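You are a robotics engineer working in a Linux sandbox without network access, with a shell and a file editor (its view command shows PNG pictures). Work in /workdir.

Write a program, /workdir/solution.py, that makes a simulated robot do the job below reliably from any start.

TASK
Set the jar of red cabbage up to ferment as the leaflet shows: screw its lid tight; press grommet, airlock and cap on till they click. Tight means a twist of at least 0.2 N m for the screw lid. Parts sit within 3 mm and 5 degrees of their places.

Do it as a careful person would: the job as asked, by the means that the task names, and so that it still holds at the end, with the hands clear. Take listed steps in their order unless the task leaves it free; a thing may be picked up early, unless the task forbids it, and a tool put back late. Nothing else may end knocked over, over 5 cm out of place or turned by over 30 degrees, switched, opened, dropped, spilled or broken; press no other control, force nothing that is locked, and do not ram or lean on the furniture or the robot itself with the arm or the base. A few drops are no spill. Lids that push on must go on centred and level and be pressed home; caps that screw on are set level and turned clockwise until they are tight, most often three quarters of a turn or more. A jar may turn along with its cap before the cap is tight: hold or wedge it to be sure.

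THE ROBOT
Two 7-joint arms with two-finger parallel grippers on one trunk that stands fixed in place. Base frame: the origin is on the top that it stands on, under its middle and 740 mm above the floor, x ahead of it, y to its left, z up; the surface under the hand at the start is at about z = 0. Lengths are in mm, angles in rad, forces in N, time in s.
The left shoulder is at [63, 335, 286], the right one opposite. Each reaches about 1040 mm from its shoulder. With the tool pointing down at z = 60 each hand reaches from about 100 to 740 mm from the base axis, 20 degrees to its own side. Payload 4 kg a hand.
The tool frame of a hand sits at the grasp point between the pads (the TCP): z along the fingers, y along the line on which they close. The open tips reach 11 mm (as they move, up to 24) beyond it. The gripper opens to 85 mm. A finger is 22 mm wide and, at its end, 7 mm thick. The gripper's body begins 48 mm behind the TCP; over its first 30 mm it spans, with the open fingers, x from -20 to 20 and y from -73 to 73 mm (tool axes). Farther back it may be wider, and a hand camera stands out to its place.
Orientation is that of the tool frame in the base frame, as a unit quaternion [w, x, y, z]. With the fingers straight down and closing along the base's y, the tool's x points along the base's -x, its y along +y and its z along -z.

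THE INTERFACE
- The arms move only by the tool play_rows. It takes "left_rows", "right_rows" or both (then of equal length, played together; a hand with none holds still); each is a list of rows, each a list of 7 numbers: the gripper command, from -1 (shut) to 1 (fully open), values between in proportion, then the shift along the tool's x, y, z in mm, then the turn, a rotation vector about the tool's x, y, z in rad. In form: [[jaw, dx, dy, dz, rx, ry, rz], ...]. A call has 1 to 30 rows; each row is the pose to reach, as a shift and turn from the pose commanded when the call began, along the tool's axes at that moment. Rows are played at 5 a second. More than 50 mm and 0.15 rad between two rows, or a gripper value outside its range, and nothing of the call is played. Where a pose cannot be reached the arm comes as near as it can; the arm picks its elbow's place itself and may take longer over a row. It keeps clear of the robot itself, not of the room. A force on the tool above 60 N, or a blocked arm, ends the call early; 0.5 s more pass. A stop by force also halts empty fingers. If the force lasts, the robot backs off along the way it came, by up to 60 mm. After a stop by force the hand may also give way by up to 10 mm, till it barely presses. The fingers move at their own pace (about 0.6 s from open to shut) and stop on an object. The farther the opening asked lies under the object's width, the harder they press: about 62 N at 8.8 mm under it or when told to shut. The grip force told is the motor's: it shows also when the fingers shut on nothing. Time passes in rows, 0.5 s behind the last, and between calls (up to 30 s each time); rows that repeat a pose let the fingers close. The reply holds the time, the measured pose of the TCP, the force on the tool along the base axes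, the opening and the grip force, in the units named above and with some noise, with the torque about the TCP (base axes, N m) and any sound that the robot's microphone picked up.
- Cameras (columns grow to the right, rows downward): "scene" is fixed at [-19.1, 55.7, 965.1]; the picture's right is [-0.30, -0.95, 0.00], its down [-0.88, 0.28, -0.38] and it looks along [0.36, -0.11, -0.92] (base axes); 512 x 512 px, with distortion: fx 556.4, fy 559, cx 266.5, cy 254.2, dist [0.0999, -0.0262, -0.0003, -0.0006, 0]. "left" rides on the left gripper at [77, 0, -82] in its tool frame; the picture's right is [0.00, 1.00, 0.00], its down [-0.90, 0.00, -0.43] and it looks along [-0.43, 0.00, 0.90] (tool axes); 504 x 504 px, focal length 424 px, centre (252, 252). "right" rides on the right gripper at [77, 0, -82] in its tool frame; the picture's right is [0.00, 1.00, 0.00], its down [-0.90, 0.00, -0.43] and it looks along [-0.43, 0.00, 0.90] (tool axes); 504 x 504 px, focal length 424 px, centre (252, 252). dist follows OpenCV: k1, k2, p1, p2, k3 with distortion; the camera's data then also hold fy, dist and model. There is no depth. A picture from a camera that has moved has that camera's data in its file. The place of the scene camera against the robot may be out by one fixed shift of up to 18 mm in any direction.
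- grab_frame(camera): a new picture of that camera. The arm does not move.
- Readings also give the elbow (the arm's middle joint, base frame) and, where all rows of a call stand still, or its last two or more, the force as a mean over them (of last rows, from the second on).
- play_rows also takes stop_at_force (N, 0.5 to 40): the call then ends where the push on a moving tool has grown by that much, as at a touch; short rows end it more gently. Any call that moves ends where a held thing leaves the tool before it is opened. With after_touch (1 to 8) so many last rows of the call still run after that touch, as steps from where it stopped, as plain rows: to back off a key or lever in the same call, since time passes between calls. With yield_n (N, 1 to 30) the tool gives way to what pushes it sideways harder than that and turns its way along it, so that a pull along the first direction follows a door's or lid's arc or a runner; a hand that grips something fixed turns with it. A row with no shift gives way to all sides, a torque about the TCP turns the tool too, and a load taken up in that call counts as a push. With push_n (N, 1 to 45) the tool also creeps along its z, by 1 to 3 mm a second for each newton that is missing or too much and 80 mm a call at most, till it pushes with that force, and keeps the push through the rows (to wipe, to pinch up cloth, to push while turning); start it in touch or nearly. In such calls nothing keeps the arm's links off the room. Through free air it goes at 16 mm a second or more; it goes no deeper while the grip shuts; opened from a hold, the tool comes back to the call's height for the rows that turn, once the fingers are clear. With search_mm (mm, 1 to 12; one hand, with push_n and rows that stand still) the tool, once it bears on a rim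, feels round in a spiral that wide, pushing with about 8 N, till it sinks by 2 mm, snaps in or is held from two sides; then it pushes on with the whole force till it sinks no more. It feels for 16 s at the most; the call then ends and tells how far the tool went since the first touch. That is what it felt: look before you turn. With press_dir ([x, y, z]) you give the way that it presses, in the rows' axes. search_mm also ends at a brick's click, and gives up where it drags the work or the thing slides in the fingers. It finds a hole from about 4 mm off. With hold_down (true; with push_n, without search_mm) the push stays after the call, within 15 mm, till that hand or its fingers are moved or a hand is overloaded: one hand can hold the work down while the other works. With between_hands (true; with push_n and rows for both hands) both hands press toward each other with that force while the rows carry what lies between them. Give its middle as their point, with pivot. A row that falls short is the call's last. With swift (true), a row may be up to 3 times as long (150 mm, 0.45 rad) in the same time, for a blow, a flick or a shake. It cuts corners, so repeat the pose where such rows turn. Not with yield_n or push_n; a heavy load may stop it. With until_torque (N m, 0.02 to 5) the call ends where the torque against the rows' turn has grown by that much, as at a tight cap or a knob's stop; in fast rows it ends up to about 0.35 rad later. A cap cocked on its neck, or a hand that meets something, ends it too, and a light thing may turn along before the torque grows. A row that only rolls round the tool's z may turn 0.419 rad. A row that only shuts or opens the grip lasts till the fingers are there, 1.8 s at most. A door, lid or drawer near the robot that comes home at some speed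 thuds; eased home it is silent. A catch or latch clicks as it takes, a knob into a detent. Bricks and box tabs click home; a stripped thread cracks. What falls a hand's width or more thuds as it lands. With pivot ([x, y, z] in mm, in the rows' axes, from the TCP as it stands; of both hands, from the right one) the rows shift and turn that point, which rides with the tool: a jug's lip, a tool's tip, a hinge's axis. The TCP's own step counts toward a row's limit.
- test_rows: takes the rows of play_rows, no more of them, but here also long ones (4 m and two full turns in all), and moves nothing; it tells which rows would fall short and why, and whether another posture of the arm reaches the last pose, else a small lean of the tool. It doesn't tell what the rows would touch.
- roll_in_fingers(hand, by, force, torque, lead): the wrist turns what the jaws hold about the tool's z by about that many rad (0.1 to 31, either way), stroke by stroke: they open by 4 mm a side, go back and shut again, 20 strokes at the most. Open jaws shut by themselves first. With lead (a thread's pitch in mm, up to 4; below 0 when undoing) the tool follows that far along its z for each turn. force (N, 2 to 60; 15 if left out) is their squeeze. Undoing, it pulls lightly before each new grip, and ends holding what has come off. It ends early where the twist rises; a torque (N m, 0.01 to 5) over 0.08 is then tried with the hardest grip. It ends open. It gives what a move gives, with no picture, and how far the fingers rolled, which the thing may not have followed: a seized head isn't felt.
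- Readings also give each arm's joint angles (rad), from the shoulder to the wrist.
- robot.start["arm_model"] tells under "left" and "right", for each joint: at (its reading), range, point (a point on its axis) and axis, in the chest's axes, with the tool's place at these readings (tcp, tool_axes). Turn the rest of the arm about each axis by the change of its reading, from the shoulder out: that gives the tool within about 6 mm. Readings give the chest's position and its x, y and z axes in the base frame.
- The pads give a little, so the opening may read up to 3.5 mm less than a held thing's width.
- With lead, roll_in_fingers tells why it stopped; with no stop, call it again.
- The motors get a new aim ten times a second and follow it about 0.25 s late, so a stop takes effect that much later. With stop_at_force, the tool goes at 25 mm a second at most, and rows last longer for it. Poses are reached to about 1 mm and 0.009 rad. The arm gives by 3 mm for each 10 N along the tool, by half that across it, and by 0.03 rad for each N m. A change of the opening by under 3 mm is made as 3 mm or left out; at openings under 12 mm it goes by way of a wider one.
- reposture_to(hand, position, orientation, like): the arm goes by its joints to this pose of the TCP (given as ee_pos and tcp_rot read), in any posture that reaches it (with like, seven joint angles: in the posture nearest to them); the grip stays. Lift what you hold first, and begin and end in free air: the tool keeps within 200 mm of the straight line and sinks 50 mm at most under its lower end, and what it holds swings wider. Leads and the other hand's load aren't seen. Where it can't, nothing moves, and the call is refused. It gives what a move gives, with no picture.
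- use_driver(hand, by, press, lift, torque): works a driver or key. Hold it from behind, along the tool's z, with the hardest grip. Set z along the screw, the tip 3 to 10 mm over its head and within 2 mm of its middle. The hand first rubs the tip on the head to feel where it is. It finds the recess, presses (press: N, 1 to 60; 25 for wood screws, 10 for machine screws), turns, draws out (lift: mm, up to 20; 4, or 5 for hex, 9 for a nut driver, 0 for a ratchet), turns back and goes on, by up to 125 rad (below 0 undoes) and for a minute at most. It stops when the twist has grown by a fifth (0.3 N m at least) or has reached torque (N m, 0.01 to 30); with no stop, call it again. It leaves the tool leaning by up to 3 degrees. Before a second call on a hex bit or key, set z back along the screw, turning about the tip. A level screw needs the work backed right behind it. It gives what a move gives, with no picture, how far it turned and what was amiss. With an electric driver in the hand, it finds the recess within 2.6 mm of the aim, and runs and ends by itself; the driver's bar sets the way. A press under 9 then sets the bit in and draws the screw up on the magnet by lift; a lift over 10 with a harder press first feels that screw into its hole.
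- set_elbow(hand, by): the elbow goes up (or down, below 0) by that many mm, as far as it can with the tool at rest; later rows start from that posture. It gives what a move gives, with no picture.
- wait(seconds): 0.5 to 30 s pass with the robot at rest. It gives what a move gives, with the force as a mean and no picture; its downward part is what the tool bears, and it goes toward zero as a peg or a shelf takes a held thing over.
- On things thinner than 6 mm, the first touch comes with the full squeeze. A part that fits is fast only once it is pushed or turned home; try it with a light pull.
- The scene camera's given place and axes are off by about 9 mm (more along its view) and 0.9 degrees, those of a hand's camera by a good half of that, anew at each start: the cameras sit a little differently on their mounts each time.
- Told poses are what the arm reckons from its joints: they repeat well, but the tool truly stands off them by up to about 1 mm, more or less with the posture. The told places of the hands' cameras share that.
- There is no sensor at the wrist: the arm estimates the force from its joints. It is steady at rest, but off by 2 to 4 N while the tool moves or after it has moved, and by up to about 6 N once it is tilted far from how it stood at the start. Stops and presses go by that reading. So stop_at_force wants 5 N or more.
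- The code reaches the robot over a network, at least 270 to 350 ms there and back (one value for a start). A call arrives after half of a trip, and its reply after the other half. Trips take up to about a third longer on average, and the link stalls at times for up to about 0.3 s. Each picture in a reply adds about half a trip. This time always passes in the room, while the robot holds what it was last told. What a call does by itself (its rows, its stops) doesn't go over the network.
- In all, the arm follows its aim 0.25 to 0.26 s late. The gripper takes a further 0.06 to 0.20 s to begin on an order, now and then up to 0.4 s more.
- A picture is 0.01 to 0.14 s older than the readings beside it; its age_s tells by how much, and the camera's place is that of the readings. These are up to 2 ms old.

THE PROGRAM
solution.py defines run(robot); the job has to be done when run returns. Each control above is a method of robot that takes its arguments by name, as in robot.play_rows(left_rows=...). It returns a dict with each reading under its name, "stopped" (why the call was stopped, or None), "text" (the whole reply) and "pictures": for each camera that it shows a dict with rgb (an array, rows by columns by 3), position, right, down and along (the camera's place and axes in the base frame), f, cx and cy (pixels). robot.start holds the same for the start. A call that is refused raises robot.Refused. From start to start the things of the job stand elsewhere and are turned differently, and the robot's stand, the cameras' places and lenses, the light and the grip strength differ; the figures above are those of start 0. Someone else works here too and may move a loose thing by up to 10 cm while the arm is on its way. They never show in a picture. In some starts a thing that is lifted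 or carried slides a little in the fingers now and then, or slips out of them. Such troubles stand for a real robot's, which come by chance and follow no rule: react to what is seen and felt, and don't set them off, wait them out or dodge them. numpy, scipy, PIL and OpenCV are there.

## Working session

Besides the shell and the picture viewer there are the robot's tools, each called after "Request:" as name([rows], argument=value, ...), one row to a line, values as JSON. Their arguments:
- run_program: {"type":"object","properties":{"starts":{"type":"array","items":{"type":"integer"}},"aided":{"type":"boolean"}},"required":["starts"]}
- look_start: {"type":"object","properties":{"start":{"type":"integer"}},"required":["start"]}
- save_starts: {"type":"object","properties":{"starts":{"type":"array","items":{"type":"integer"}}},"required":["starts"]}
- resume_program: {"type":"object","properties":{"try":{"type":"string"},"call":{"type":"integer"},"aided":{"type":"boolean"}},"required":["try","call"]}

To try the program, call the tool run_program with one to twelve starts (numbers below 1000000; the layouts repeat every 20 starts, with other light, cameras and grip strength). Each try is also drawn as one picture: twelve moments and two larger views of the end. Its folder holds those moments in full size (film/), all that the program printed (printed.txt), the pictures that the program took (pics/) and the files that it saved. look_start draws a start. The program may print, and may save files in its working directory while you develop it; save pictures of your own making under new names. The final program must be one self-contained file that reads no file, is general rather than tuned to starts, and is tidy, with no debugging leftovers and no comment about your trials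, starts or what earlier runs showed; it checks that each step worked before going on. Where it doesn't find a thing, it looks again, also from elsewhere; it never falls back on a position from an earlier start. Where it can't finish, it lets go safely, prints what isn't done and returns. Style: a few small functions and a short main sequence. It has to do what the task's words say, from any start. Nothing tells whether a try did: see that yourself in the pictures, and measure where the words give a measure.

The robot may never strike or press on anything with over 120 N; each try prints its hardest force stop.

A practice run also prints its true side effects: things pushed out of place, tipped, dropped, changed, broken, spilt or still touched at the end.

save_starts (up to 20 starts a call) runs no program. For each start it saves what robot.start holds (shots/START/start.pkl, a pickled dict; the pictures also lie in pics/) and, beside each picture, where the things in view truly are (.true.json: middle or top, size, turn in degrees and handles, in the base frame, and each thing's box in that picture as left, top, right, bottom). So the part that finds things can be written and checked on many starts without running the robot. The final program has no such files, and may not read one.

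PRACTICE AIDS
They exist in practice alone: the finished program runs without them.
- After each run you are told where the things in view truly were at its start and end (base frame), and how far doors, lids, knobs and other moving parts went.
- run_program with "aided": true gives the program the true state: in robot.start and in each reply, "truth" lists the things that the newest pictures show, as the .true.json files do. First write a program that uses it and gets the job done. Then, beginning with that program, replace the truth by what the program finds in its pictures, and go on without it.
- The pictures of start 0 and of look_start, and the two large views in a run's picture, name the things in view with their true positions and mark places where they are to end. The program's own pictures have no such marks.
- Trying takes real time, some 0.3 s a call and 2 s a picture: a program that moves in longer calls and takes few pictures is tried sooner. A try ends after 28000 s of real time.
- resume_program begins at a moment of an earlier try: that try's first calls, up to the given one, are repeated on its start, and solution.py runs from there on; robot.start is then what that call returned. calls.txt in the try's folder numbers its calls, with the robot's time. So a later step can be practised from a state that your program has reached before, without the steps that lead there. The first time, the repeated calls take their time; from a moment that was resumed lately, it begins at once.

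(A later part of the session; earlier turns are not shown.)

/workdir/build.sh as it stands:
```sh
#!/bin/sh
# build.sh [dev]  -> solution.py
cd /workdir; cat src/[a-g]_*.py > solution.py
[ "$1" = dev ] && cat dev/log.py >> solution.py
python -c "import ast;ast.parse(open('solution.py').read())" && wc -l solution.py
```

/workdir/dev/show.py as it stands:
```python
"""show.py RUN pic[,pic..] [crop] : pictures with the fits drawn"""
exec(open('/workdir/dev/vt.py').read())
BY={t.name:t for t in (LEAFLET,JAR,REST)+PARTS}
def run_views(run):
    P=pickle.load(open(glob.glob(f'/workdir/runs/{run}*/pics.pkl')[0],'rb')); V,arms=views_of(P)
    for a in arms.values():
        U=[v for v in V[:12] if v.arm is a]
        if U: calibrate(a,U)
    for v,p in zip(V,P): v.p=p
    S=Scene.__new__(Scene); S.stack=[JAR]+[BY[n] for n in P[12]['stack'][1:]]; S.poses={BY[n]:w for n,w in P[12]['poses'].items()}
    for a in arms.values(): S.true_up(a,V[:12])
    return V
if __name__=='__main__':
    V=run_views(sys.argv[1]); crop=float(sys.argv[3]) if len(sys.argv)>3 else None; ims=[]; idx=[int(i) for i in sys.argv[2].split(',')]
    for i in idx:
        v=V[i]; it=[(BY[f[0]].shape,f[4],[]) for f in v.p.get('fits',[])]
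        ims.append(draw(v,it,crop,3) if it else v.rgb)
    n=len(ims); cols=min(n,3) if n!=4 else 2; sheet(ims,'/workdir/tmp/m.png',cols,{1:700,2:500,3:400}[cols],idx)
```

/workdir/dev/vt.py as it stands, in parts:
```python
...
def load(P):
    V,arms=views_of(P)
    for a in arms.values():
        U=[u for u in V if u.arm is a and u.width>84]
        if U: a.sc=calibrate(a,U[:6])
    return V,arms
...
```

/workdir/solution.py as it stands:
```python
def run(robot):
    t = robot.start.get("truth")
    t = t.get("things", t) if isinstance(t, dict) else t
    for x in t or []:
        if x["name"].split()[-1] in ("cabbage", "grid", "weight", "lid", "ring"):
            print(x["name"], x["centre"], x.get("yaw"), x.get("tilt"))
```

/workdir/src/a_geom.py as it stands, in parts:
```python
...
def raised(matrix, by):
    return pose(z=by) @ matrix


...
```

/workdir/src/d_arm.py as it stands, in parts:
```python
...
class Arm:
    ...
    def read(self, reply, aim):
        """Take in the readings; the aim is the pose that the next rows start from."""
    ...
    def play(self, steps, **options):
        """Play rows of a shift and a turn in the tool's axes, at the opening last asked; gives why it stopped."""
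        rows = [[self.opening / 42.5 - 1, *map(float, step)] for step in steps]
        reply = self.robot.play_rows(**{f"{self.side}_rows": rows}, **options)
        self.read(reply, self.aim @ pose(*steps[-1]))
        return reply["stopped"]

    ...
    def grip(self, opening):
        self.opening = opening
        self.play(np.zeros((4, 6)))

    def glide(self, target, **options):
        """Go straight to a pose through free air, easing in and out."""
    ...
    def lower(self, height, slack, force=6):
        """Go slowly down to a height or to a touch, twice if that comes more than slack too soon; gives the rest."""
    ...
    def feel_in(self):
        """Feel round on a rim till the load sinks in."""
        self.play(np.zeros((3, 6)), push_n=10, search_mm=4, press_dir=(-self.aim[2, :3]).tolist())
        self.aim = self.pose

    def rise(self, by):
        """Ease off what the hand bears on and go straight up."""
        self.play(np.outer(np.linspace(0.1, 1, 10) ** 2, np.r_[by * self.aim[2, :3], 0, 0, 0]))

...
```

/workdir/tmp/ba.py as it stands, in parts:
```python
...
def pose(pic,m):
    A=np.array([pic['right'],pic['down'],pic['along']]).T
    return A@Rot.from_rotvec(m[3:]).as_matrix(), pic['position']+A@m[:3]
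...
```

Request:
resume_program(try="078_start228", call=146, aided=true)

```text
start 228: the program ran to its end; ended at 400 s after 0 calls; force stops 0; side effects: none; picture: runs/080_start228/film.png
truly, at the start (base frame, mm): jar of red cabbage middle [321.0, -73.0, 70.0], turned -92.0 degrees; press grid middle [373.0, -202.0, 16.0], turned -74.0 degrees; stoneware weight middle [384.0, -309.0, 13.0], turned 98.0 degrees; sealing ring middle [262.0, 86.0, 19.0], turned -89.0 degrees; float middle [308.0, 173.0, 17.0], turned -101.0 degrees; screw lid middle [218.0, -301.0, 22.0], turned -82.0 degrees; grommet middle [372.0, 61.0, 36.0], turned -89.0 degrees; airlock cup middle [171.0, 66.0, 18.0], turned 84.0 degrees; airlock cap middle [255.0, 205.0, 8.0], turned 87.0 degrees; leaflet middle [529.0, 30.0, 133.0], turned -90.0 degrees; drying rest middle [307.0, 87.0, 17.0], turned -89.0 degrees; leaflet middle [721.0, 80.0, 133.0], turned 90.0 degrees
truly, at the end (base frame, mm): jar of red cabbage middle [321.0, -74.0, 70.0], turned -92.0 degrees; stoneware weight middle [323.0, -75.0, 122.0], turned 100.0 degrees; float middle [308.0, 173.0, 17.0], turned -101.0 degrees; screw lid middle [321.0, -74.0, 148.0], turned -83.0 degrees; airlock cup middle [171.0, 66.0, 18.0], turned 84.0 degrees; airlock cap middle [255.0, 205.0, 8.0], turned 87.0 degrees; leaflet middle [529.0, 30.0, 133.0], turned -90.0 degrees; knurled nut middle [255.0, -590.0, 205.0], turned -90.0 degrees; drying rest middle [307.0, 87.0, 17.0], turned -89.0 degrees; copper hopper middle [255.0, -590.0, 144.0], turned -90.0 degrees; coffee mill middle [255.0, -590.0, 103.0], turned -90.0 degrees; grounds drawer middle [237.0, -590.0, 44.0], turned -90.0 degrees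; scrap tray middle [240.0, -755.0, 14.0], turned -90.0 degrees; new burr middle [220.0, -460.0, 41.0], turned -90.0 degrees
jar of red cabbage [321.0, -74.0, 70.0] -92.0 0
press grid [323.0, -74.0, 121.0] -75.0 0
stoneware weight [323.0, -75.0, 122.0] 100.0 0
sealing ring [320.0, -74.0, 137.0] -88.0 0
screw lid [321.0, -74.0, 148.0] -83.0 0
```

Request:
resume_program(try="078_start228", call=79, aided=true)

```text
start 228: the program ran to its end; ended at 242 s after 0 calls; force stops 0; side effects: none; picture: runs/081_start228/film.png
truly, at the start (base frame, mm): jar of red cabbage middle [321.0, -73.0, 70.0], turned -92.0 degrees; press grid middle [373.0, -202.0, 16.0], turned -74.0 degrees; stoneware weight middle [384.0, -309.0, 13.0], turned 98.0 degrees; sealing ring middle [262.0, 86.0, 19.0], turned -89.0 degrees; float middle [308.0, 173.0, 17.0], turned -101.0 degrees; screw lid middle [218.0, -301.0, 22.0], turned -82.0 degrees; grommet middle [372.0, 61.0, 36.0], turned -89.0 degrees; airlock cup middle [171.0, 66.0, 18.0], turned 84.0 degrees; airlock cap middle [255.0, 205.0, 8.0], turned 87.0 degrees; leaflet middle [529.0, 30.0, 133.0], turned -90.0 degrees; drying rest middle [307.0, 87.0, 17.0], turned -89.0 degrees; leaflet middle [721.0, 80.0, 133.0], turned 90.0 degrees
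truly, at the end (base frame, mm): jar of red cabbage middle [321.0, -73.0, 70.0], turned -92.0 degrees; press grid middle [322.0, -73.0, 121.0], turned -76.0 degrees; stoneware weight middle [321.0, -73.0, 122.0], turned 99.0 degrees; sealing ring middle [262.0, 86.0, 19.0], turned -89.0 degrees; float middle [308.0, 173.0, 17.0], turned -101.0 degrees; screw lid middle [218.0, -301.0, 22.0], turned -82.0 degrees; grommet middle [372.0, 61.0, 36.0], turned -89.0 degrees; airlock cup middle [171.0, 66.0, 18.0], turned 84.0 degrees; airlock cap middle [255.0, 205.0, 8.0], turned 87.0 degrees; drying rest middle [307.0, 87.0, 17.0], turned -89.0 degrees; leaflet middle [529.0, 30.0, 133.0], turned -90.0 degrees; new burr middle [220.0, -460.0, 41.0], turned -90.0 degrees; leaflet middle [721.0, 80.0, 133.0], turned 90.0 degrees
jar of red cabbage [321.0, -73.0, 70.0] -92.0 0
press grid [322.0, -73.0, 121.0] -76.0 0
stoneware weight [321.0, -73.0, 122.0] 99.0 0
sealing ring [262.0, 86.0, 19.0] -89.0 0
screw lid [218.0, -301.0, 22.0] -82.0 0
```

Request:
resume_program(try="078_start228", call=54, aided=true)

```text
start 228: the program ran to its end; ended at 174 s after 0 calls; force stops 0; side effects: none; picture: runs/082_start228/film.png
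truly, at the start (base frame, mm): jar of red cabbage middle [321.0, -73.0, 70.0], turned -92.0 degrees; press grid middle [373.0, -202.0, 16.0], turned -74.0 degrees; stoneware weight middle [384.0, -309.0, 13.0], turned 98.0 degrees; sealing ring middle [262.0, 86.0, 19.0], turned -89.0 degrees; float middle [308.0, 173.0, 17.0], turned -101.0 degrees; screw lid middle [218.0, -301.0, 22.0], turned -82.0 degrees; grommet middle [372.0, 61.0, 36.0], turned -89.0 degrees; airlock cup middle [171.0, 66.0, 18.0], turned 84.0 degrees; airlock cap middle [255.0, 205.0, 8.0], turned 87.0 degrees; leaflet middle [529.0, 30.0, 133.0], turned -90.0 degrees; drying rest middle [307.0, 87.0, 17.0], turned -89.0 degrees; leaflet middle [721.0, 80.0, 133.0], turned 90.0 degrees
truly, at the end (base frame, mm): jar of red cabbage middle [321.0, -73.0, 70.0], turned -92.0 degrees; press grid middle [321.0, -73.0, 121.0], turned -76.0 degrees; stoneware weight middle [384.0, -309.0, 13.0], turned 98.0 degrees; sealing ring middle [262.0, 86.0, 19.0], turned -89.0 degrees; float middle [308.0, 173.0, 17.0], turned -101.0 degrees; screw lid middle [218.0, -301.0, 22.0], turned -82.0 degrees; grommet middle [372.0, 61.0, 36.0], turned -89.0 degrees; airlock cup middle [171.0, 66.0, 18.0], turned 84.0 degrees; airlock cap middle [255.0, 205.0, 8.0], turned 87.0 degrees; drying rest middle [307.0, 87.0, 17.0], turned -89.0 degrees; leaflet middle [529.0, 30.0, 133.0], turned -90.0 degrees; knurled nut middle [255.0, -590.0, 205.0], turned -90.0 degrees; copper hopper middle [255.0, -590.0, 144.0], turned -90.0 degrees; coffee mill middle [255.0, -590.0, 103.0], turned -90.0 degrees; grounds drawer middle [237.0, -590.0, 44.0], turned -90.0 degrees; scrap tray middle [240.0, -755.0, 14.0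], turned -90.0 degrees
jar of red cabbage [321.0, -73.0, 70.0] -92.0 0
press grid [321.0, -73.0, 121.0] -76.0 0
stoneware weight [384.0, -309.0, 13.0] 98.0 0
sealing ring [262.0, 86.0, 19.0] -89.0 0
screw lid [218.0, -301.0, 22.0] -82.0 0
```

Request:
resume_program(try="078_start228", call=107, aided=true)

```text
start 228: the program ran to its end; ended at 300 s after 0 calls; force stops 0; side effects: none; picture: runs/083_start228/film.png
truly, at the start (base frame, mm): jar of red cabbage middle [321.0, -73.0, 70.0], turned -92.0 degrees; press grid middle [373.0, -202.0, 16.0], turned -74.0 degrees; stoneware weight middle [384.0, -309.0, 13.0], turned 98.0 degrees; sealing ring middle [262.0, 86.0, 19.0], turned -89.0 degrees; float middle [308.0, 173.0, 17.0], turned -101.0 degrees; screw lid middle [218.0, -301.0, 22.0], turned -82.0 degrees; grommet middle [372.0, 61.0, 36.0], turned -89.0 degrees; airlock cup middle [171.0, 66.0, 18.0], turned 84.0 degrees; airlock cap middle [255.0, 205.0, 8.0], turned 87.0 degrees; leaflet middle [529.0, 30.0, 133.0], turned -90.0 degrees; drying rest middle [307.0, 87.0, 17.0], turned -89.0 degrees; leaflet middle [721.0, 80.0, 133.0], turned 90.0 degrees
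truly, at the end (base frame, mm): jar of red cabbage middle [321.0, -73.0, 70.0], turned -92.0 degrees; press grid middle [322.0, -73.0, 121.0], turned -76.0 degrees; stoneware weight middle [321.0, -73.0, 122.0], turned 99.0 degrees; sealing ring middle [323.0, -73.0, 141.0], turned -89.0 degrees; float middle [308.0, 173.0, 17.0], turned -101.0 degrees; screw lid middle [218.0, -301.0, 22.0], turned -82.0 degrees; grommet middle [372.0, 61.0, 36.0], turned -89.0 degrees; airlock cup middle [171.0, 66.0, 18.0], turned 84.0 degrees; airlock cap middle [255.0, 205.0, 8.0], turned 87.0 degrees; drying rest middle [307.0, 87.0, 17.0], turned -89.0 degrees; leaflet middle [529.0, 30.0, 133.0], turned -90.0 degrees; new burr middle [220.0, -460.0, 41.0], turned -90.0 degrees
jar of red cabbage [321.0, -73.0, 70.0] -92.0 0
press grid [322.0, -73.0, 121.0] -76.0 0
stoneware weight [321.0, -73.0, 122.0] 99.0 0
sealing ring [323.0, -73.0, 141.0] -89.0 6
screw lid [218.0, -301.0, 22.0] -82.0 0
```

Request:
resume_program(try="078_start228", call=121, aided=true)

```text
start 228: the program ran to its end; ended at 335 s after 0 calls; force stops 0; side effects: none; picture: runs/084_start228/film.png
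truly, at the start (base frame, mm): jar of red cabbage middle [321.0, -73.0, 70.0], turned -92.0 degrees; press grid middle [373.0, -202.0, 16.0], turned -74.0 degrees; stoneware weight middle [384.0, -309.0, 13.0], turned 98.0 degrees; sealing ring middle [262.0, 86.0, 19.0], turned -89.0 degrees; float middle [308.0, 173.0, 17.0], turned -101.0 degrees; screw lid middle [218.0, -301.0, 22.0], turned -82.0 degrees; grommet middle [372.0, 61.0, 36.0], turned -89.0 degrees; airlock cup middle [171.0, 66.0, 18.0], turned 84.0 degrees; airlock cap middle [255.0, 205.0, 8.0], turned 87.0 degrees; leaflet middle [529.0, 30.0, 133.0], turned -90.0 degrees; drying rest middle [307.0, 87.0, 17.0], turned -89.0 degrees; leaflet middle [721.0, 80.0, 133.0], turned 90.0 degrees
truly, at the end (base frame, mm): jar of red cabbage middle [321.0, -73.0, 70.0], turned -92.0 degrees; press grid middle [322.0, -73.0, 121.0], turned -76.0 degrees; stoneware weight middle [321.0, -73.0, 122.0], turned 99.0 degrees; sealing ring middle [321.0, -73.0, 137.0], turned -89.0 degrees; float middle [308.0, 173.0, 17.0], turned -101.0 degrees; screw lid middle [218.0, -301.0, 22.0], turned -82.0 degrees; grommet middle [372.0, 61.0, 36.0], turned -89.0 degrees; airlock cup middle [171.0, 66.0, 18.0], turned 84.0 degrees; airlock cap middle [255.0, 205.0, 8.0], turned 87.0 degrees; drying rest middle [307.0, 87.0, 17.0], turned -89.0 degrees; leaflet middle [529.0, 30.0, 133.0], turned -90.0 degrees; new burr middle [220.0, -460.0, 41.0], turned -90.0 degrees
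jar of red cabbage [321.0, -73.0, 70.0] -92.0 0
press grid [322.0, -73.0, 121.0] -76.0 0
stoneware weight [321.0, -73.0, 122.0] 99.0 0
sealing ring [321.0, -73.0, 137.0] -89.0 0
screw lid [218.0, -301.0, 22.0] -82.0 0
```

```bash
cd /workdir; cat dev/elib.py; cat dev/etruth.py; cat dev/restore.py; python - <<'E'
import json,glob
for f in sorted(glob.glob('/workdir/runs/078_start228/pics/1[5-7]*.json')): d=json.load(open(f)); print(f[-14:],[round(v,1) for v in d['position']],[round(v,3) for v in d['along']])
E
grep -a -A22 '>> set_on  .* screw lid' runs/077_start171/log.txt | cut -c1-170 | tail -24
```

```text
import pickle
np.set_printoptions(suppress=True, precision=1, linewidth=200)
def TR(robot, arm):
    t = robot.grab_frame(camera=arm.side)['truth']; t = t.get('things', t) if isinstance(t, dict) else t
    return {x['name']: x for x in t if 'centre' in x}
_TN={'leaflet':'leaflet','drying rest':'drying rest','jar':'jar of red cabbage','press grid':'press grid','weight':'stoneware weight','sealing ring':'sealing ring','screw lid':'screw lid','grommet':'grommet','airlock cup':'airlock cup','float':'float','airlock cap':'airlock cap'}
_MID={'leaflet':(96.5,0,133),'drying rest':(-65,0,17),'jar':(0,0,70),'press grid':(0,0,15.5),'weight':(0,0,12.5),'sealing ring':(0,0,3.2),'screw lid':(0,0,22),'grommet':(0,0,9),'airlock cup':(0,0,35.5),'float':(0,0,17),'airlock cap':(0,0,7.5)}
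PICS=[]
def shot(robot, arm, tag=''):
    r = robot.grab_frame(camera=arm.side); t = r['truth']; t = t.get('things', t) if isinstance(t, dict) else t
    p = dict(r['pictures'][arm.side]); p.update(side=arm.side, p=arm.pose[:3, 3], R=arm.pose[:3, :3], w=float(arm.width), truth=t, tag=tag); PICS.append(p)
    return {x['name']: x for x in t if 'centre' in x}
"""restore.py RUN PIC 'code' : dev build that starts with the scene as it stood at that picture, then runs code (scene, arm)"""
exec(open('/workdir/dev/show.py').read().split("if __name__")[0])
import subprocess
V=run_views(sys.argv[1]); p=V[int(sys.argv[2])].p; arms={v.p['side']:v.arm for v in V}
subprocess.run('./build.sh dev',shell=True,cwd='/workdir')
code=f'''
_init0 = Scene.__init__
def _restored(scene, robot):
    _init0(scene, robot); BY = {{t.name: t for t in _THINGS}}
    scene.poses = {{BY[n]: np.array(w) for n, w in {({n:w.tolist() for n,w in p['poses'].items()})}.items()}}
    scene.stack = [BY[n] for n in {p['stack']}]; scene.fast = set(scene.stack[4:]); scene.bounds = (-480, 500)
    for a, (m, t) in zip(scene.arms, {[(arms[s].mount.tolist(),arms[s].told_mount.tolist()) for s in ('left','right')]}):
        a.mount, a.told_mount, a.opening = np.array(m), np.array(t), min(85.0, float(a.width))
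    arm = scene.arms[{int(p['side']=='right')}]; part = PARTS[len(scene.stack) - 1]
    if {p['load'] is not None}:
        arm.load, arm.hold = np.array({None if p['load'] is None else p['load'].tolist()}), holds_on(part)[0]
        arm.source = arm.outward(np.array([200.0, 50, 35])); arm.opening = max(0, part.width - part.squeeze)
    globals()['PARTS_DONE'] = scene.stack[:]
    exec({sys.argv[3]!r}, dict(globals(), scene=scene, arm=arm, part=part, robot=robot))
Scene.__init__ = _restored
_fp = fit_part
_STOP = {sys.argv[4] if len(sys.argv)>4 else 'None'}
fit_part = lambda scene, part: None if part in PARTS_DONE or _STOP and PARTS.index(part) > PARTS.index(_STOP) else _fp(scene, part)
'''
open('/workdir/solution.py','a').write(code)
/153_left.json [274.3, -246.5, 221.2] [-0.305, -0.303, -0.903]
/155_left.json [274.1, -246.9, 161.6] [-0.305, -0.304, -0.902]
/160_left.json [274.0, -247.2, 221.3] [-0.305, -0.303, -0.903]
/163_left.json [338.3, -58.6, 348.9] [-0.305, -0.304, -0.903]
/166_left.json [377.6, -18.7, 286.7] [-0.31, -0.308, -0.899]
/174_left.json [380.9, -24.5, 307.5] [-0.328, -0.276, -0.903]
132   387 >> set_on  left screw lid
133   387 fit pic33 screw lid 0.63/62/63 moved [-1.  -1.   1.5] tilt 0.5 err [ 0.1 -0.5  1.5] true [307.0, -203.0, 112.0] tilt 0
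134   390    . play l [ 307.6 -202.8  266.3] F [-0.8 -1.2  0.9] Tz -0.06 w 39.3 g42 q [-0.   1.2]   
135   393    . play l [366.1 -15.  266.5] F [ 0.1 -0.7  1.8] Tz 0.02 w 39.3 g42 q [-0.   1.5]   
136   393 fit pic34 screw lid 0.54/54/60 moved [-0.1 -0.2  0.2] tilt 0.0 err [0.1 0.1 1.7] true [365.0, -16.0, 238.0] tilt 0
136   393 fit pic34 sealing ring 0.72 moved [0.3 1.3 0. ] tilt 0.0 err [0.4 0.  0.2] true [326.0, -54.0, 137.0] tilt 0
137   396    . play l [327.4 -52.9 203.9] F [0.5 0.1 2.5] Tz 0.08 w 39.3 g42 q [-0.1  1.4]   
138   396 fit pic35 screw lid 0.58/57/63 moved [ 0.4  0.7 -0.8] tilt 0.6 err [0.1 0.3 0.7] true [327.0, -53.0, 176.0] tilt 0
139   398    . play l [327.2 -53.6 202.5] F [-0.4 -0.1  1.3] Tz 0.02 w 39.3 g41 q [-0.1  1.4]   
140   401    . play l [326.7 -54.  176.2] F [-1.4  0.2  3. ] Tz 0.05 w 38.7 g51 q [-0.1  1.4] stop  the force on the tool changed by as 
141   403    . play l [326.6 -54.  176.1] F [-1.3  0.2  2.5] Tz 0.05 w 47.6 g0 q [-0.1  1.4]   
142   404    . play l [327.1 -53.1 222.4] F [-0.7 -0.6  2.8] Tz -0.07 w 47.6 g0 q [-0.1  1.4]   
142   404 >> screw  left screw lid
142   404 >> inspect  left screw lid  
143   406    . play l [326.5 -53.5 340.6] F [-1.7 -0.1  2.6] Tz -0.19 w 47.6 g0 q [-0.1  1.4]   
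144   416    . repo l [326.4 -53.7 339.7] F [-1.  -1.   2.6] Tz 0.0 w 47.6 g0 q [ 0.  -1.7]   
145   419    . play l [326.4 -53.7 225.5] F [-1.2 -0.1  3. ] Tz 0.09 w 85.3 g0 q [ 0.  -1.7]   
146   419 fit pic36 screw lid 0.76/75/76 moved [0.3 0.6 4.1] tilt 0.0 err [0.8 0.6 1.6] true [326.0, -54.0, 148.0] tilt 0
147   421    . play l [326.4 -53.5 202.6] F [-0.3 -0.6  2.1] Tz -0.03 w 56.4 g0 q [ 0.  -1.7]   
148   424    . play l [326.6 -54.  173.7] F [-0.6 -1.1  2.8] Tz -0.05 w 56.4 g0 q [ 0.  -1.7] stop  
149   426    . play l [326.7 -54.  174.2] F [-0.8 -0.9  3.3] Tz -0.04 w 38.5 g49 q [ 0.  -1.7]   
150   428    . play l [326.8 -54.1 174.2] F [-6.2  7.3 36.5] Tz -0.05 w 38.5 g49 q [ 0.  -1.7] push  
151   434    . play l [326.9 -54.5 173.3] F [-4.5  5.5 36. ] Tz -0.02 w 38.5 g49 q [-0.3 -0.8] push  
```

```bash
cd /workdir; cat > dev/edrift.py <<'E'
def things(t):
    t = t.get('things', t) if isinstance(t, dict) else t
    return {x['name'].split()[-1]: x for x in t or [] if 'centre' in x}
class Tap:
    def __init__(s, r): s.r = r; s.start = r.start; s.Refused = r.Refused; s.last = r.start
    def __getattr__(s, n):
        f = getattr(s.r, n)
        def call(**k):
            s.last = f(**k); return s.last
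        return call
def state(robot, arm, tag, look=False):
    if look: robot.grab_frame(camera=look)
    T = things(robot.last.get('truth'))
    print(tag, arm.pose[:3, 3], 'F', arm.force, 'w', arm.width, *['%s %s t%s' % (k[:3], [int(v) for v in T[k]['centre']], T[k]['tilt']) for k in ('cabbage', 'grid', 'weight', 'lid', 'grommet') if k in T and T[k]['centre'][2] > 60])
E
cat > dev/e_d1.py <<'E'
def run(robot):
    robot = Tap(robot); arm = Arm(robot, 'left', set()); arm.opening = 30
    state(robot, arm, 'start')
    arm.glide(raised(arm.aim, 183 - arm.aim[2, 3])); state(robot, arm, 'near')
    for i in range(12):
        arm.play(np.outer((0.5, 1, 1), np.r_[-0.8 * arm.aim[2, :3], 0, 0, 0])); state(robot, arm, 'step')
        if arm.force[2] > 9: break
    state(robot, arm, 'look', 'left')
    arm.grip(48); state(robot, arm, 'open')
    arm.rise(40); state(robot, arm, 'up'); state(robot, arm, 'look', 'left')
E
cat src/[a-g]_*.py dev/elib.py dev/edrift.py dev/e_d1.py > solution.py; python -c "import solution"
```

```text
(no output)
```

Request:
resume_program(try="078_start228", call=139, aided=true)

```text
start 228: the program ran to its end; ended at 415 s after 17 calls; force stops 0; side effects: none; picture: runs/085_start228/film.png
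truly, at the start (base frame, mm): jar of red cabbage middle [321.0, -73.0, 70.0], turned -92.0 degrees; press grid middle [373.0, -202.0, 16.0], turned -74.0 degrees; stoneware weight middle [384.0, -309.0, 13.0], turned 98.0 degrees; sealing ring middle [262.0, 86.0, 19.0], turned -89.0 degrees; float middle [308.0, 173.0, 17.0], turned -101.0 degrees; screw lid middle [218.0, -301.0, 22.0], turned -82.0 degrees; grommet middle [372.0, 61.0, 36.0], turned -89.0 degrees; airlock cup middle [171.0, 66.0, 18.0], turned 84.0 degrees; airlock cap middle [255.0, 205.0, 8.0], turned 87.0 degrees; leaflet middle [529.0, 30.0, 133.0], turned -90.0 degrees; drying rest middle [307.0, 87.0, 17.0], turned -89.0 degrees; leaflet middle [721.0, 80.0, 133.0], turned 90.0 degrees
truly, at the end (base frame, mm): jar of red cabbage middle [321.0, -73.0, 70.0], turned -92.0 degrees; stoneware weight middle [322.0, -74.0, 122.0], turned 99.0 degrees; float middle [308.0, 173.0, 17.0], turned -101.0 degrees; screw lid middle [321.0, -73.0, 148.0], turned -83.0 degrees; airlock cup middle [171.0, 66.0, 18.0], turned 84.0 degrees; airlock cap middle [255.0, 205.0, 8.0], turned 87.0 degrees; drying rest middle [307.0, 87.0, 17.0], turned -89.0 degrees; leaflet middle [529.0, 30.0, 133.0], turned -90.0 degrees; knurled nut middle [255.0, -590.0, 205.0], turned -90.0 degrees; copper hopper middle [255.0, -590.0, 144.0], turned -90.0 degrees; coffee mill middle [255.0, -590.0, 103.0], turned -90.0 degrees; grounds drawer middle [237.0, -590.0, 44.0], turned -90.0 degrees; scrap tray middle [240.0, -755.0, 14.0], turned -90.0 degrees; new burr middle [220.0, -460.0, 41.0], turned -90.0 degrees
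203.7] F [0.9 0.8 0.3] w 39.6 cab [321, -73, 70] t0 gri [322, -73, 121] t0 wei [321, -73, 122] t0 lid [322, -73, 176] t1
near [321.6 -73.2 182.7] F [0.5 1.4 0.7] w 39.6 cab [321, -73, 70] t0 gri [322, -73, 121] t0 wei [321, -73, 122] t0 lid [322, -73, 155] t1
step [321.6 -73.2 182.7] F [0.7 1.3 1. ] w 39.6 cab [321, -73, 70] t0 gri [322, -73, 121] t0 wei [321, -73, 122] t0 lid [322, -73, 155] t1
step [321.4 -73.3 181.3] F [0.8 0.8 0.2] w 39.6 cab [321, -73, 70] t0 gri [322, -73, 121] t0 wei [321, -73, 122] t0 lid [322, -73, 153] t1
step [321.6 -73.4 180.3] F [1.1 0.9 0.5] w 39.6 cab [321, -73, 70] t0 gri [322, -73, 121] t0 wei [321, -73, 122] t0 lid [322, -73, 152] t1
step [321.6 -73.4 180.4] F [1.  1.  0.5] w 39.6 cab [321, -73, 70] t0 gri [322, -73, 121] t0 wei [321, -73, 122] t0 lid [322, -73, 152] t1
step [321.6 -73.4 179.3] F [1.2 0.9 0.7] w 39.6 cab [321, -73, 70] t0 gri [322, -73, 121] t0 wei [321, -73, 122] t0 lid [322, -73, 151] t1
step [321.7 -73.3 177.9] F [0.8 0.4 0.3] w 39.6 cab [321, -73, 70] t0 gri [322, -74, 121] t0 wei [322, -74, 122] t0 lid [321, -73, 150] t1
step [321.6 -73.3 178. ] F [0.7 0.4 0.3] w 39.6 cab [321, -73, 70] t0 gri [322, -74, 121] t0 wei [322, -74, 122] t0 lid [321, -73, 150] t1
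step [321.  -73.4 176.7] F [-1.5  0.3  0.1] w 39.6 cab [321, -73, 70] t0 gri [322, -74, 121] t0 wei [322, -74, 122] t0 lid [321, -73, 148] t0
step [321.  -73.4 176.7] F [-2.9  1.1  2.9] w 39.6 cab [321, -73, 70] t0 gri [322, -74, 121] t0 wei [322, -74, 122] t0 lid [321, -73, 148] t0
step [321.1 -73.4 176.7] F [-3.   1.1  2.8] w 39.6 cab [321, -73, 70] t0 gri [322, -74, 121] t0 wei [322, -74, 122] t0 lid [321, -73, 148] t0
step [321.1 -73.4 176.7] F [-3.2  1.5  4.6] w 39.6 cab [321, -73, 70] t0 gri [322, -74, 121] t0 wei [322, -74, 122] t0 lid [321, -73, 148] t0
step [321.1 -73.4 176.7] F [-3.5  2.1  6.5] w 39.6 cab [321, -73, 70] t0 gri [322, -74, 121] t0 wei [322, -74, 122] t0 lid [321, -73, 148] t0
look [321.1 -73.4 176.7] F [-3.5  2.1  6.5] w 39.6 cab [321, -73, 70] t0 gri [322, -74, 121] t0 wei [322, -74, 122] t0 lid [321, -73, 148] t0
open [321.1 -73.4 176.6] F [0.9 0.3 1. ] w 48.5 cab [321, -73, 70] t0 gri [322, -74, 121] t0 wei [322, -74, 122] t0 lid [321, -73, 148] t0
up [321.7 -73.7 214. ] F [0.9 0.6 0. ] w 48.5 cab [321, -73, 70] t0 gri [322, -74, 121] t0 wei [322, -74, 122] t0 lid [321, -73, 148] t0
look [321.7 -73.7 214. ] F [0.9 0.6 0. ] w 48.5 cab [321, -73, 70] t0 gri [322, -74, 121] t0 wei [322, -74, 122] t0 lid [321, -73, 148] t0
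```

```bash
cd /workdir; cat > dev/e_d2.py <<'E'
def run(robot):
    robot = Tap(robot); arm = Arm(robot, 'left', set()); arm.opening = 30
    base = arm.aim.copy(); base[:3, 3] = 321.1, -73.4, 176.4
    for off in ((1.2, 0), (-1.2, 0), (0, 1.2), (0, -1.2)):
        t = pose(*off) @ base
        arm.glide(raised(t, 20)); state(robot, arm, 'over %s' % (off,))
        arm.lower(t[2, 3] + 5, 1); state(robot, arm, ' low ')
        arm.grip(48); state(robot, arm, ' open')
        arm.glide(raised(base, 0.0)); arm.grip(30); state(robot, arm, ' shut')
        arm.rise(20)
    for off in ((1.2, 0), (-1.2, 0), (0, 1.2), (0, -1.2)):
        t = pose(*off) @ base
        arm.glide(raised(t, 20)); state(robot, arm, 'over %s' % (off,))
        arm.lower(t[2, 3] - 8, 20); state(robot, arm, ' down')
        arm.rise(20)
    state(robot, arm, 'end')
E
cat src/[a-g]_*.py dev/elib.py dev/edrift.py dev/e_d2.py > solution.py; python -c "import solution"
```

```text
(no output)
```

Request:
resume_program(try="078_start228", call=139, aided=true)

```text
start 228: the program ran to its end; ended at 465 s after 36 calls; force stops 0; side effects: pickle lid is still touched; picture: runs/086_start228/film.png
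truly, at the start (base frame, mm): jar of red cabbage middle [321.0, -73.0, 70.0], turned -92.0 degrees; press grid middle [373.0, -202.0, 16.0], turned -74.0 degrees; stoneware weight middle [384.0, -309.0, 13.0], turned 98.0 degrees; sealing ring middle [262.0, 86.0, 19.0], turned -89.0 degrees; float middle [308.0, 173.0, 17.0], turned -101.0 degrees; screw lid middle [218.0, -301.0, 22.0], turned -82.0 degrees; grommet middle [372.0, 61.0, 36.0], turned -89.0 degrees; airlock cup middle [171.0, 66.0, 18.0], turned 84.0 degrees; airlock cap middle [255.0, 205.0, 8.0], turned 87.0 degrees; leaflet middle [529.0, 30.0, 133.0], turned -90.0 degrees; drying rest middle [307.0, 87.0, 17.0], turned -89.0 degrees; leaflet middle [721.0, 80.0, 133.0], turned 90.0 degrees
truly, at the end (base frame, mm): jar of red cabbage middle [321.0, -73.0, 70.0], turned -92.0 degrees; sealing ring middle [321.0, -73.0, 137.0], turned -91.0 degrees; float middle [308.0, 173.0, 17.0], turned -101.0 degrees; screw lid middle [321.0, -74.0, 169.0], turned -91.0 degrees; airlock cup middle [171.0, 66.0, 18.0], turned 84.0 degrees; airlock cap middle [255.0, 205.0, 8.0], turned 87.0 degrees; drying rest middle [307.0, 87.0, 17.0], turned -89.0 degrees; leaflet middle [529.0, 30.0, 133.0], turned -90.0 degrees; knurled nut middle [255.0, -590.0, 205.0], turned -90.0 degrees; copper hopper middle [255.0, -590.0, 144.0], turned -90.0 degrees; coffee mill middle [255.0, -590.0, 103.0], turned -90.0 degrees; grounds drawer middle [237.0, -590.0, 44.0], turned -90.0 degrees; scrap tray middle [240.0, -755.0, 14.0], turned -90.0 degrees; new burr middle [220.0, -460.0, 41.0], turned -90.0 degrees
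over (1.2, 0) [322.5 -73.5 196.4] F [0.9 0.9 0.4] w 39.6 cab [321, -73, 70] t0 lid [323, -74, 168] t1
 low  [321.8 -73.7 181.1] F [-1.8  2.1  0.4] w 39.6 cab [321, -73, 70] t0 lid [322, -74, 153] t1
 open [322.5 -73.9 181.2] F [-0.6  1.5  0.2] w 48.5 cab [321, -73, 70] t0 lid [321, -73, 148] t0
 shut [320.7 -73.5 176.6] F [-0.9  1.   0.4] w 38.9 cab [321, -73, 70] t0 lid [321, -73, 148] t0
over (-1.2, 0) [319.7 -73.4 196. ] F [-0.2  0.1  0.1] w 38.9 cab [321, -73, 70] t0 lid [320, -73, 168] t0
 low  [320.2 -74.  181.1] F [0.4 1.4 0.6] w 38.9 cab [321, -73, 70] t0 lid [320, -74, 153] t0
 open [320.1 -74.  181.3] F [0.4 1.4 1. ] w 48.5 cab [321, -73, 70] t0 lid [321, -73, 148] t0
 shut [321.  -73.3 176.8] F [1.2 0.3 1.2] w 38.9 cab [321, -73, 70] t0 lid [321, -73, 148] t0
over (0, 1.2) [320.9 -71.8 196.5] F [ 0.8  0.1 -0.7] w 38.9 cab [321, -73, 70] t0 lid [321, -72, 168] t0
 low  [321.6 -72.6 181.1] F [-0.1 -0.2  0. ] w 38.9 cab [321, -73, 70] t0 lid [321, -73, 153] t0
 open [321.6 -72.6 181.2] F [-0.1 -0.2  0.4] w 48.8 cab [321, -73, 70] t0 lid [321, -73, 148] t0
 shut [320.8 -73.4 176.5] F [-1.2  1.   0.5] w 38.5 cab [321, -73, 70] t0 lid [321, -73, 148] t0
over (0, -1.2) [321.1 -74.8 195.7] F [-0.4  2.1 -1. ] w 38.5 cab [321, -73, 70] t0 lid [321, -75, 168] t0
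 low  [321.  -74.5 180.8] F [-0.1  2.2 -1.3] w 38.5 cab [321, -73, 70] t0 lid [321, -74, 153] t0
 open [320.9 -74.9 181.6] F [ 0.7  0.6 -0.4] w 48.8 cab [321, -73, 70] t0 lid [321, -73, 148] t0
 shut [320.8 -73.3 176.6] F [-0.4  1.2  0.2] w 38.9 cab [321, -73, 70] t0 lid [321, -73, 148] t0
over (1.2, 0) [322.6 -73.2 196.3] F [-0.6  0.9 -0.5] w 38.9 cab [321, -73, 70] t0 lid [323, -73, 168] t0
 down [321.1 -73.2 176.9] F [0.3 1.2 0.9] w 38.9 cab [321, -73, 70] t0 lid [321, -73, 148] t0
over (-1.2, 0) [320.8 -73.6 196.5] F [1.9 2.2 0.5] w 38.9 cab [321, -73, 70] t0 lid [320, -74, 168] t1
 down [321.3 -73.1 176.8] F [1.4 1.5 1.5] w 38.9 cab [321, -73, 70] t0 lid [321, -73, 148] t0
over (0, 1.2) [321.1 -73.4 196.9] F [ 0.1  1.3 -1.8] w 38.9 cab [321, -73, 70] t0 lid [321, -73, 168] t1
 down [321.2 -73.3 176.9] F [ 0.6  1.1 -0.8] w 38.9 cab [321, -73, 70] t0 lid [321, -73, 148] t0
over (0, -1.2) [321.1 -74.1 195.8] F [ 1.8  0.1 -1.1] w 38.9 cab [321, -73, 70] t0 lid [321, -74, 167] t0
 down [321.6 -73.5 177. ] F [2.1 0.6 0.1] w 38.9 cab [321, -73, 70] t0 lid [321, -73, 148] t0
end [320.5 -73.9 197.3] F [-0.7  0.9 -0.4] w 38.9 cab [321, -73, 70] t0 lid [321, -74, 169] t0
```

```bash
cd /workdir; cat $(ls -d runs/* | tail -1)/printed.txt
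```

```text
over (1.2, 0) [322.5 -73.5 196.4] F [0.9 0.9 0.4] w 39.6 cab [321, -73, 70] t0 lid [323, -74, 168] t1
 low  [321.8 -73.7 181.1] F [-1.8  2.1  0.4] w 39.6 cab [321, -73, 70] t0 lid [322, -74, 153] t1
 open [322.5 -73.9 181.2] F [-0.6  1.5  0.2] w 48.5 cab [321, -73, 70] t0 lid [321, -73, 148] t0
 shut [320.7 -73.5 176.6] F [-0.9  1.   0.4] w 38.9 cab [321, -73, 70] t0 lid [321, -73, 148] t0
over (-1.2, 0) [319.7 -73.4 196. ] F [-0.2  0.1  0.1] w 38.9 cab [321, -73, 70] t0 lid [320, -73, 168] t0
 low  [320.2 -74.  181.1] F [0.4 1.4 0.6] w 38.9 cab [321, -73, 70] t0 lid [320, -74, 153] t0
 open [320.1 -74.  181.3] F [0.4 1.4 1. ] w 48.5 cab [321, -73, 70] t0 lid [321, -73, 148] t0
 shut [321.  -73.3 176.8] F [1.2 0.3 1.2] w 38.9 cab [321, -73, 70] t0 lid [321, -73, 148] t0
over (0, 1.2) [320.9 -71.8 196.5] F [ 0.8  0.1 -0.7] w 38.9 cab [321, -73, 70] t0 lid [321, -72, 168] t0
 low  [321.6 -72.6 181.1] F [-0.1 -0.2  0. ] w 38.9 cab [321, -73, 70] t0 lid [321, -73, 153] t0
 open [321.6 -72.6 181.2] F [-0.1 -0.2  0.4] w 48.8 cab [321, -73, 70] t0 lid [321, -73, 148] t0
 shut [320.8 -73.4 176.5] F [-1.2  1.   0.5] w 38.5 cab [321, -73, 70] t0 lid [321, -73, 148] t0
over (0, -1.2) [321.1 -74.8 195.7] F [-0.4  2.1 -1. ] w 38.5 cab [321, -73, 70] t0 lid [321, -75, 168] t0
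 low  [321.  -74.5 180.8] F [-0.1  2.2 -1.3] w 38.5 cab [321, -73, 70] t0 lid [321, -74, 153] t0
 open [320.9 -74.9 181.6] F [ 0.7  0.6 -0.4] w 48.8 cab [321, -73, 70] t0 lid [321, -73, 148] t0
 shut [320.8 -73.3 176.6] F [-0.4  1.2  0.2] w 38.9 cab [321, -73, 70] t0 lid [321, -73, 148] t0
over (1.2, 0) [322.6 -73.2 196.3] F [-0.6  0.9 -0.5] w 38.9 cab [321, -73, 70] t0 lid [323, -73, 168] t0
 down [321.1 -73.2 176.9] F [0.3 1.2 0.9] w 38.9 cab [321, -73, 70] t0 lid [321, -73, 148] t0
over (-1.2, 0) [320.8 -73.6 196.5] F [1.9 2.2 0.5] w 38.9 cab [321, -73, 70] t0 lid [320, -74, 168] t1
 down [321.3 -73.1 176.8] F [1.4 1.5 1.5] w 38.9 cab [321, -73, 70] t0 lid [321, -73, 148] t0
over (0, 1.2) [321.1 -73.4 196.9] F [ 0.1  1.3 -1.8] w 38.9 cab [321, -73, 70] t0 lid [321, -73, 168] t1
 down [321.2 -73.3 176.9] F [ 0.6  1.1 -0.8] w 38.9 cab [321, -73, 70] t0 lid [321, -73, 148] t0
over (0, -1.2) [321.1 -74.1 195.8] F [ 1.8  0.1 -1.1] w 38.9 cab [321, -73, 70] t0 lid [321, -74, 167] t0
 down [321.6 -73.5 177. ] F [2.1 0.6 0.1] w 38.9 cab [321, -73, 70] t0 lid [321, -73, 148] t0
end [320.5 -73.9 197.3] F [-0.7  0.9 -0.4] w 38.9 cab [321, -73, 70] t0 lid [321, -74, 169] t0
```

```bash
cd /workdir; python - <<'E'
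s=open('dev/e_d2.py').read()
s=s.replace("    base = arm.aim.copy()","    arm.glide(arm.aim @ pose(-55, 0, -62)); state(robot, arm, 'look', 'left'); arm.glide(arm.aim @ pose(55, 0, 62))\n    base = arm.aim.copy()")
open('dev/e_d2.py','w').write(s)
s=open('dev/edrift.py').read()
s=s.replace("print(tag, arm.pose[:3, 3], 'F', arm.force, 'w', arm.width, *['%s %s t%s' % (k[:3], [int(v) for v in T[k]['centre']], T[k]['tilt'])","print(tag, arm.pose[:3, 3], *['%s%s' % (k[0], ','.join(str(int(v)) for v in T[k]['centre'][:2 + (k in ('lid', 'grommet'))]))")
open('dev/edrift.py','w').write(s)
E
cat src/[a-g]_*.py dev/elib.py dev/edrift.py dev/e_d2.py > solution.py; python -c "import solution"
```

```text
(no output)
```

Request:
resume_program(try="078_start228", call=139, aided=true)

```text
start 228: the program ran to its end; ended at 470 s after 41 calls; force stops 0; side effects: pickle lid is still touched; picture: runs/087_start228/film.png
truly, at the start (base frame, mm): jar of red cabbage middle [321.0, -73.0, 70.0], turned -92.0 degrees; press grid middle [373.0, -202.0, 16.0], turned -74.0 degrees; stoneware weight middle [384.0, -309.0, 13.0], turned 98.0 degrees; sealing ring middle [262.0, 86.0, 19.0], turned -89.0 degrees; float middle [308.0, 173.0, 17.0], turned -101.0 degrees; screw lid middle [218.0, -301.0, 22.0], turned -82.0 degrees; grommet middle [372.0, 61.0, 36.0], turned -89.0 degrees; airlock cup middle [171.0, 66.0, 18.0], turned 84.0 degrees; airlock cap middle [255.0, 205.0, 8.0], turned 87.0 degrees; leaflet middle [529.0, 30.0, 133.0], turned -90.0 degrees; drying rest middle [307.0, 87.0, 17.0], turned -89.0 degrees; leaflet middle [721.0, 80.0, 133.0], turned 90.0 degrees
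truly, at the end (base frame, mm): jar of red cabbage middle [321.0, -73.0, 70.0], turned -92.0 degrees; press grid middle [322.0, -75.0, 121.0], turned -76.0 degrees; stoneware weight middle [322.0, -75.0, 122.0], turned 99.0 degrees; sealing ring middle [320.0, -74.0, 137.0], turned -88.0 degrees; float middle [308.0, 173.0, 17.0], turned -101.0 degrees; screw lid middle [320.0, -75.0, 169.0], turned -88.0 degrees; airlock cup middle [171.0, 66.0, 18.0], turned 84.0 degrees; airlock cap middle [255.0, 205.0, 8.0], turned 87.0 degrees; drying rest middle [307.0, 87.0, 17.0], turned -89.0 degrees; leaflet middle [529.0, 30.0, 133.0], turned -90.0 degrees; knurled nut middle [255.0, -590.0, 205.0], turned -90.0 degrees; copper hopper middle [255.0, -590.0, 144.0], turned -90.0 degrees; coffee mill middle [255.0, -590.0, 103.0], turned -90.0 degrees; grounds drawer middle [237.0, -590.0, 44.0], turned -90.0 degrees; scrap tray middle [240.0, -755.0, 14.0], turned -90.0 degrees; new burr middle [220.0, -460.0, 41.0], turned -90.0 degrees
look [ 283.3 -111.9  266.5] c321,-73 g322,-73 w321,-73 l284,-112,238
over (1.2, 0) [322.3 -73.7 196.5] c321,-73 g322,-73 w321,-73 l322,-74,168
 low  [321.8 -73.7 181.6] c321,-73 g322,-73 w321,-73 l322,-74,154
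 open [322.3 -73.5 181.7] c321,-73 g322,-73 w321,-73 l321,-73,148
 shut [320.7 -73.3 176.6] c321,-73 g322,-73 w322,-74 l321,-73,148
over (-1.2, 0) [319.9 -73.9 196.9] c321,-73 g322,-73 w322,-73 l320,-74,169
 low  [319.8 -74.1 181.6] c321,-73 g322,-73 w322,-73 l320,-74,153
 open [319.9 -74.1 181.7] c321,-73 g322,-73 w321,-74 l321,-73,148
 shut [320.7 -73.1 176.5] c321,-73 g322,-73 w322,-74 l321,-73,148
over (0, 1.2) [321.1 -72.1 196.5] c321,-73 g322,-73 w321,-74 l321,-72,168
 low  [320.4 -72.2 181.1] c321,-73 g322,-73 w321,-74 l320,-72,153
 open [320.6 -72.2 181.4] c321,-73 g322,-73 w321,-74 l321,-73,148
 shut [320.6 -73.3 176.6] c321,-73 g322,-73 w322,-74 l321,-73,148
over (0, -1.2) [321.2 -74.7 195.7] c321,-73 g322,-73 w322,-74 l321,-75,168
 low  [321.  -74.6 181.1] c321,-73 g322,-73 w322,-74 l321,-74,153
 open [320.9 -74.6 181.7] c321,-73 g322,-74 w322,-74 l321,-73,148
 shut [320.8 -73.2 177.2] c321,-73 g322,-74 w322,-74 l321,-73,148
over (1.2, 0) [322.2 -73.2 196.3] c321,-73 g322,-74 w322,-74 l322,-73,167
 down [321.1 -73.3 177.3] c321,-73 g322,-74 w322,-75 l321,-73,148
over (-1.2, 0) [321.  -73.3 196.6] c321,-73 g322,-74 w322,-75 l321,-74,168
 down [321.1 -73.7 185.3] c321,-73 g322,-74 w322,-75 l321,-74,156
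over (0, 1.2) [321.1 -71.9 196.4] c321,-73 g322,-74 w322,-75 l321,-72,167
 down [322.1 -72.2 184.4] c321,-73 g322,-74 w322,-75 l322,-73,155
over (0, -1.2) [319.6 -74.3 196.9] c321,-73 g322,-74 w322,-75 l319,-75,168
 down [321.1 -73.3 177.1] c321,-73 g322,-75 w322,-75 l321,-73,148
end [319.8 -74.6 198.6] c321,-73 g322,-75 w322,-75 l319,-75,170
```

```bash
cd /workdir; cat > dev/e_d3.py <<'E'
def run(robot):
    robot = Tap(robot); arm = Arm(robot, 'right', set()); arm.opening = 18
    state(robot, arm, 'start')
    base = arm.aim.copy()
    arm.rise(15); arm.glide(arm.aim @ pose(-55, 0, -30)); state(robot, arm, 'look', 'right')
    state(robot, arm, 'look other', 'left')
    state(robot, arm, 'look', 'right')
    for off in ((0, 0), (-0.9, 0), (0, -0.9), (0.9, 0), (0, 0.9), (-1.8, 0), (0, -1.8), (-1.3, -1.3)):
        t = pose(*off) @ base
        arm.glide(raised(t, 6))
        arm.lower(t[2, 3] - 12, 20); state(robot, arm, ' peck %s' % (off,))
        arm.rise(base[2, 3] + 6 - arm.pose[2, 3])
    for off in ((0.5, 0.5), (1, 0), (0, 1)):
        t = pose(*off) @ base
        arm.glide(raised(t, 6))
        arm.lower(t[2, 3] - 12, 20); state(robot, arm, ' touch %s' % (off,))
        arm.feel_in(); state(robot, arm, ' felt')
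        arm.rise(base[2, 3] + 6 - arm.pose[2, 3]); state(robot, arm, ' up')
E
cat src/[a-g]_*.py dev/elib.py dev/edrift.py dev/e_d3.py > solution.py; python -c "import solution"
```

```text
(no output)
```

Request:
resume_program(try="077_start172", call=254, aided=true)

```text
start 172: the program ran to its end; ended at 884 s after 41 calls; force stops 0; side effects: pickle grommet is still touched; picture: runs/088_start172/film.png
truly, at the start (base frame, mm): jar of red cabbage middle [332.0, -77.0, 70.0], turned -84.0 degrees; press grid middle [114.0, -13.0, 16.0], turned 24.0 degrees; stoneware weight middle [308.0, -264.0, 13.0], turned -128.0 degrees; sealing ring middle [260.0, 50.0, 19.0], turned -90.0 degrees; float middle [153.0, 191.0, 17.0], turned -82.0 degrees; screw lid middle [193.0, -205.0, 22.0], turned 80.0 degrees; grommet middle [370.0, 23.0, 36.0], turned -90.0 degrees; airlock cup middle [165.0, 123.0, 18.0], turned 10.0 degrees; airlock cap middle [272.0, 148.0, 8.0], turned -20.0 degrees; leaflet middle [521.0, 42.0, 133.0], turned -92.0 degrees; drying rest middle [305.0, 50.0, 17.0], turned -90.0 degrees; leaflet middle [721.0, 80.0, 133.0], turned 90.0 degrees
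truly, at the end (base frame, mm): jar of red cabbage middle [334.0, -79.0, 70.0], turned -84.0 degrees; stoneware weight middle [337.0, -77.0, 122.0], turned -132.0 degrees; float middle [153.0, 191.0, 17.0], turned -82.0 degrees; screw lid middle [334.0, -79.0, 142.0], turned -104.0 degrees; grommet middle [328.0, -76.0, 180.0], turned -99.0 degrees; airlock cup middle [165.0, 123.0, 18.0], turned 10.0 degrees; airlock cap middle [272.0, 148.0, 8.0], turned -20.0 degrees; drying rest middle [305.0, 50.0, 17.0], turned -90.0 degrees; leaflet middle [521.0, 42.0, 133.0], turned -92.0 degrees; leaflet middle [721.0, 80.0, 133.0], turned 90.0 degrees
start [332.6 -78.2 197.1] c332,-78 g331,-79 w331,-80 l332,-78,142 g333,-78,173
look [ 318.2 -130.9  242.2] c332,-78 g331,-79 w331,-80 l332,-78,142 g319,-130,218
look other [ 318.2 -130.9  242.2] c332,-78 g331,-79 w331,-80 l332,-78,142 g319,-130,218
look [ 318.2 -130.9  242.2] c332,-78 g331,-79 w331,-80 l332,-78,142 g319,-130,218
 peck (0, 0) [332.5 -77.9 197. ] c332,-78 g331,-79 w331,-80 l332,-78,142 g333,-77,173
 peck (-0.9, 0) [332.1 -78.1 191.3] c332,-78 g331,-79 w331,-80 l332,-78,142 g333,-78,168
 peck (0, -0.9) [332.4 -79.  197. ] c332,-78 g331,-79 w331,-80 l332,-78,142 g333,-79,173
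 peck (0.9, 0) [333.6 -78.4 196.8] c332,-78 g331,-79 w331,-80 l332,-78,142 g334,-78,173
 peck (0, 0.9) [332.4 -77.3 196.7] c332,-78 g331,-79 w331,-80 l332,-78,142 g333,-77,173
 peck (-1.8, 0) [331.3 -78.1 191.2] c332,-78 g331,-79 w331,-80 l332,-78,142 g332,-78,168
 peck (0, -1.8) [331.8 -79.7 196.8] c332,-78 g331,-79 w331,-80 l332,-78,142 g333,-79,173
 peck (-1.3, -1.3) [331.8 -79.4 196.9] c332,-78 g331,-79 w331,-80 l332,-78,142 g333,-79,173
 touch (0.5, 0.5) [333.3 -77.8 196.9] c332,-78 g331,-79 w331,-80 l332,-78,142 g334,-77,173
 felt [333.7 -74.7 195.6] c333,-78 g331,-79 w330,-79 l333,-78,142 g334,-74,173
 up [332.9 -76.7 199.2] c333,-78 g331,-79 w330,-79 l333,-78,142 g334,-77,177
 touch (1, 0) [334.2 -78.1 195.2] c333,-78 g331,-79 w330,-79 l333,-78,142 g335,-78,173
 felt [332.6 -77.7 189.4] c333,-78 g335,-77 w335,-76 l333,-78,142 g333,-78,169
 up [332.8 -78.1 203.4] c333,-78 g335,-77 w335,-76 l333,-78,142 g334,-78,183
 touch (0, 1) [333.2 -77.8 193.4] c333,-78 g335,-77 w335,-76 l333,-78,142 g334,-78,173
 felt [332.2 -78.1 188.5] c334,-79 g335,-77 w336,-77 l334,-78,143 g333,-78,169
 up [327.8 -76.1 199.2] c334,-79 g336,-77 w337,-77 l334,-79,142 g328,-76,180
```

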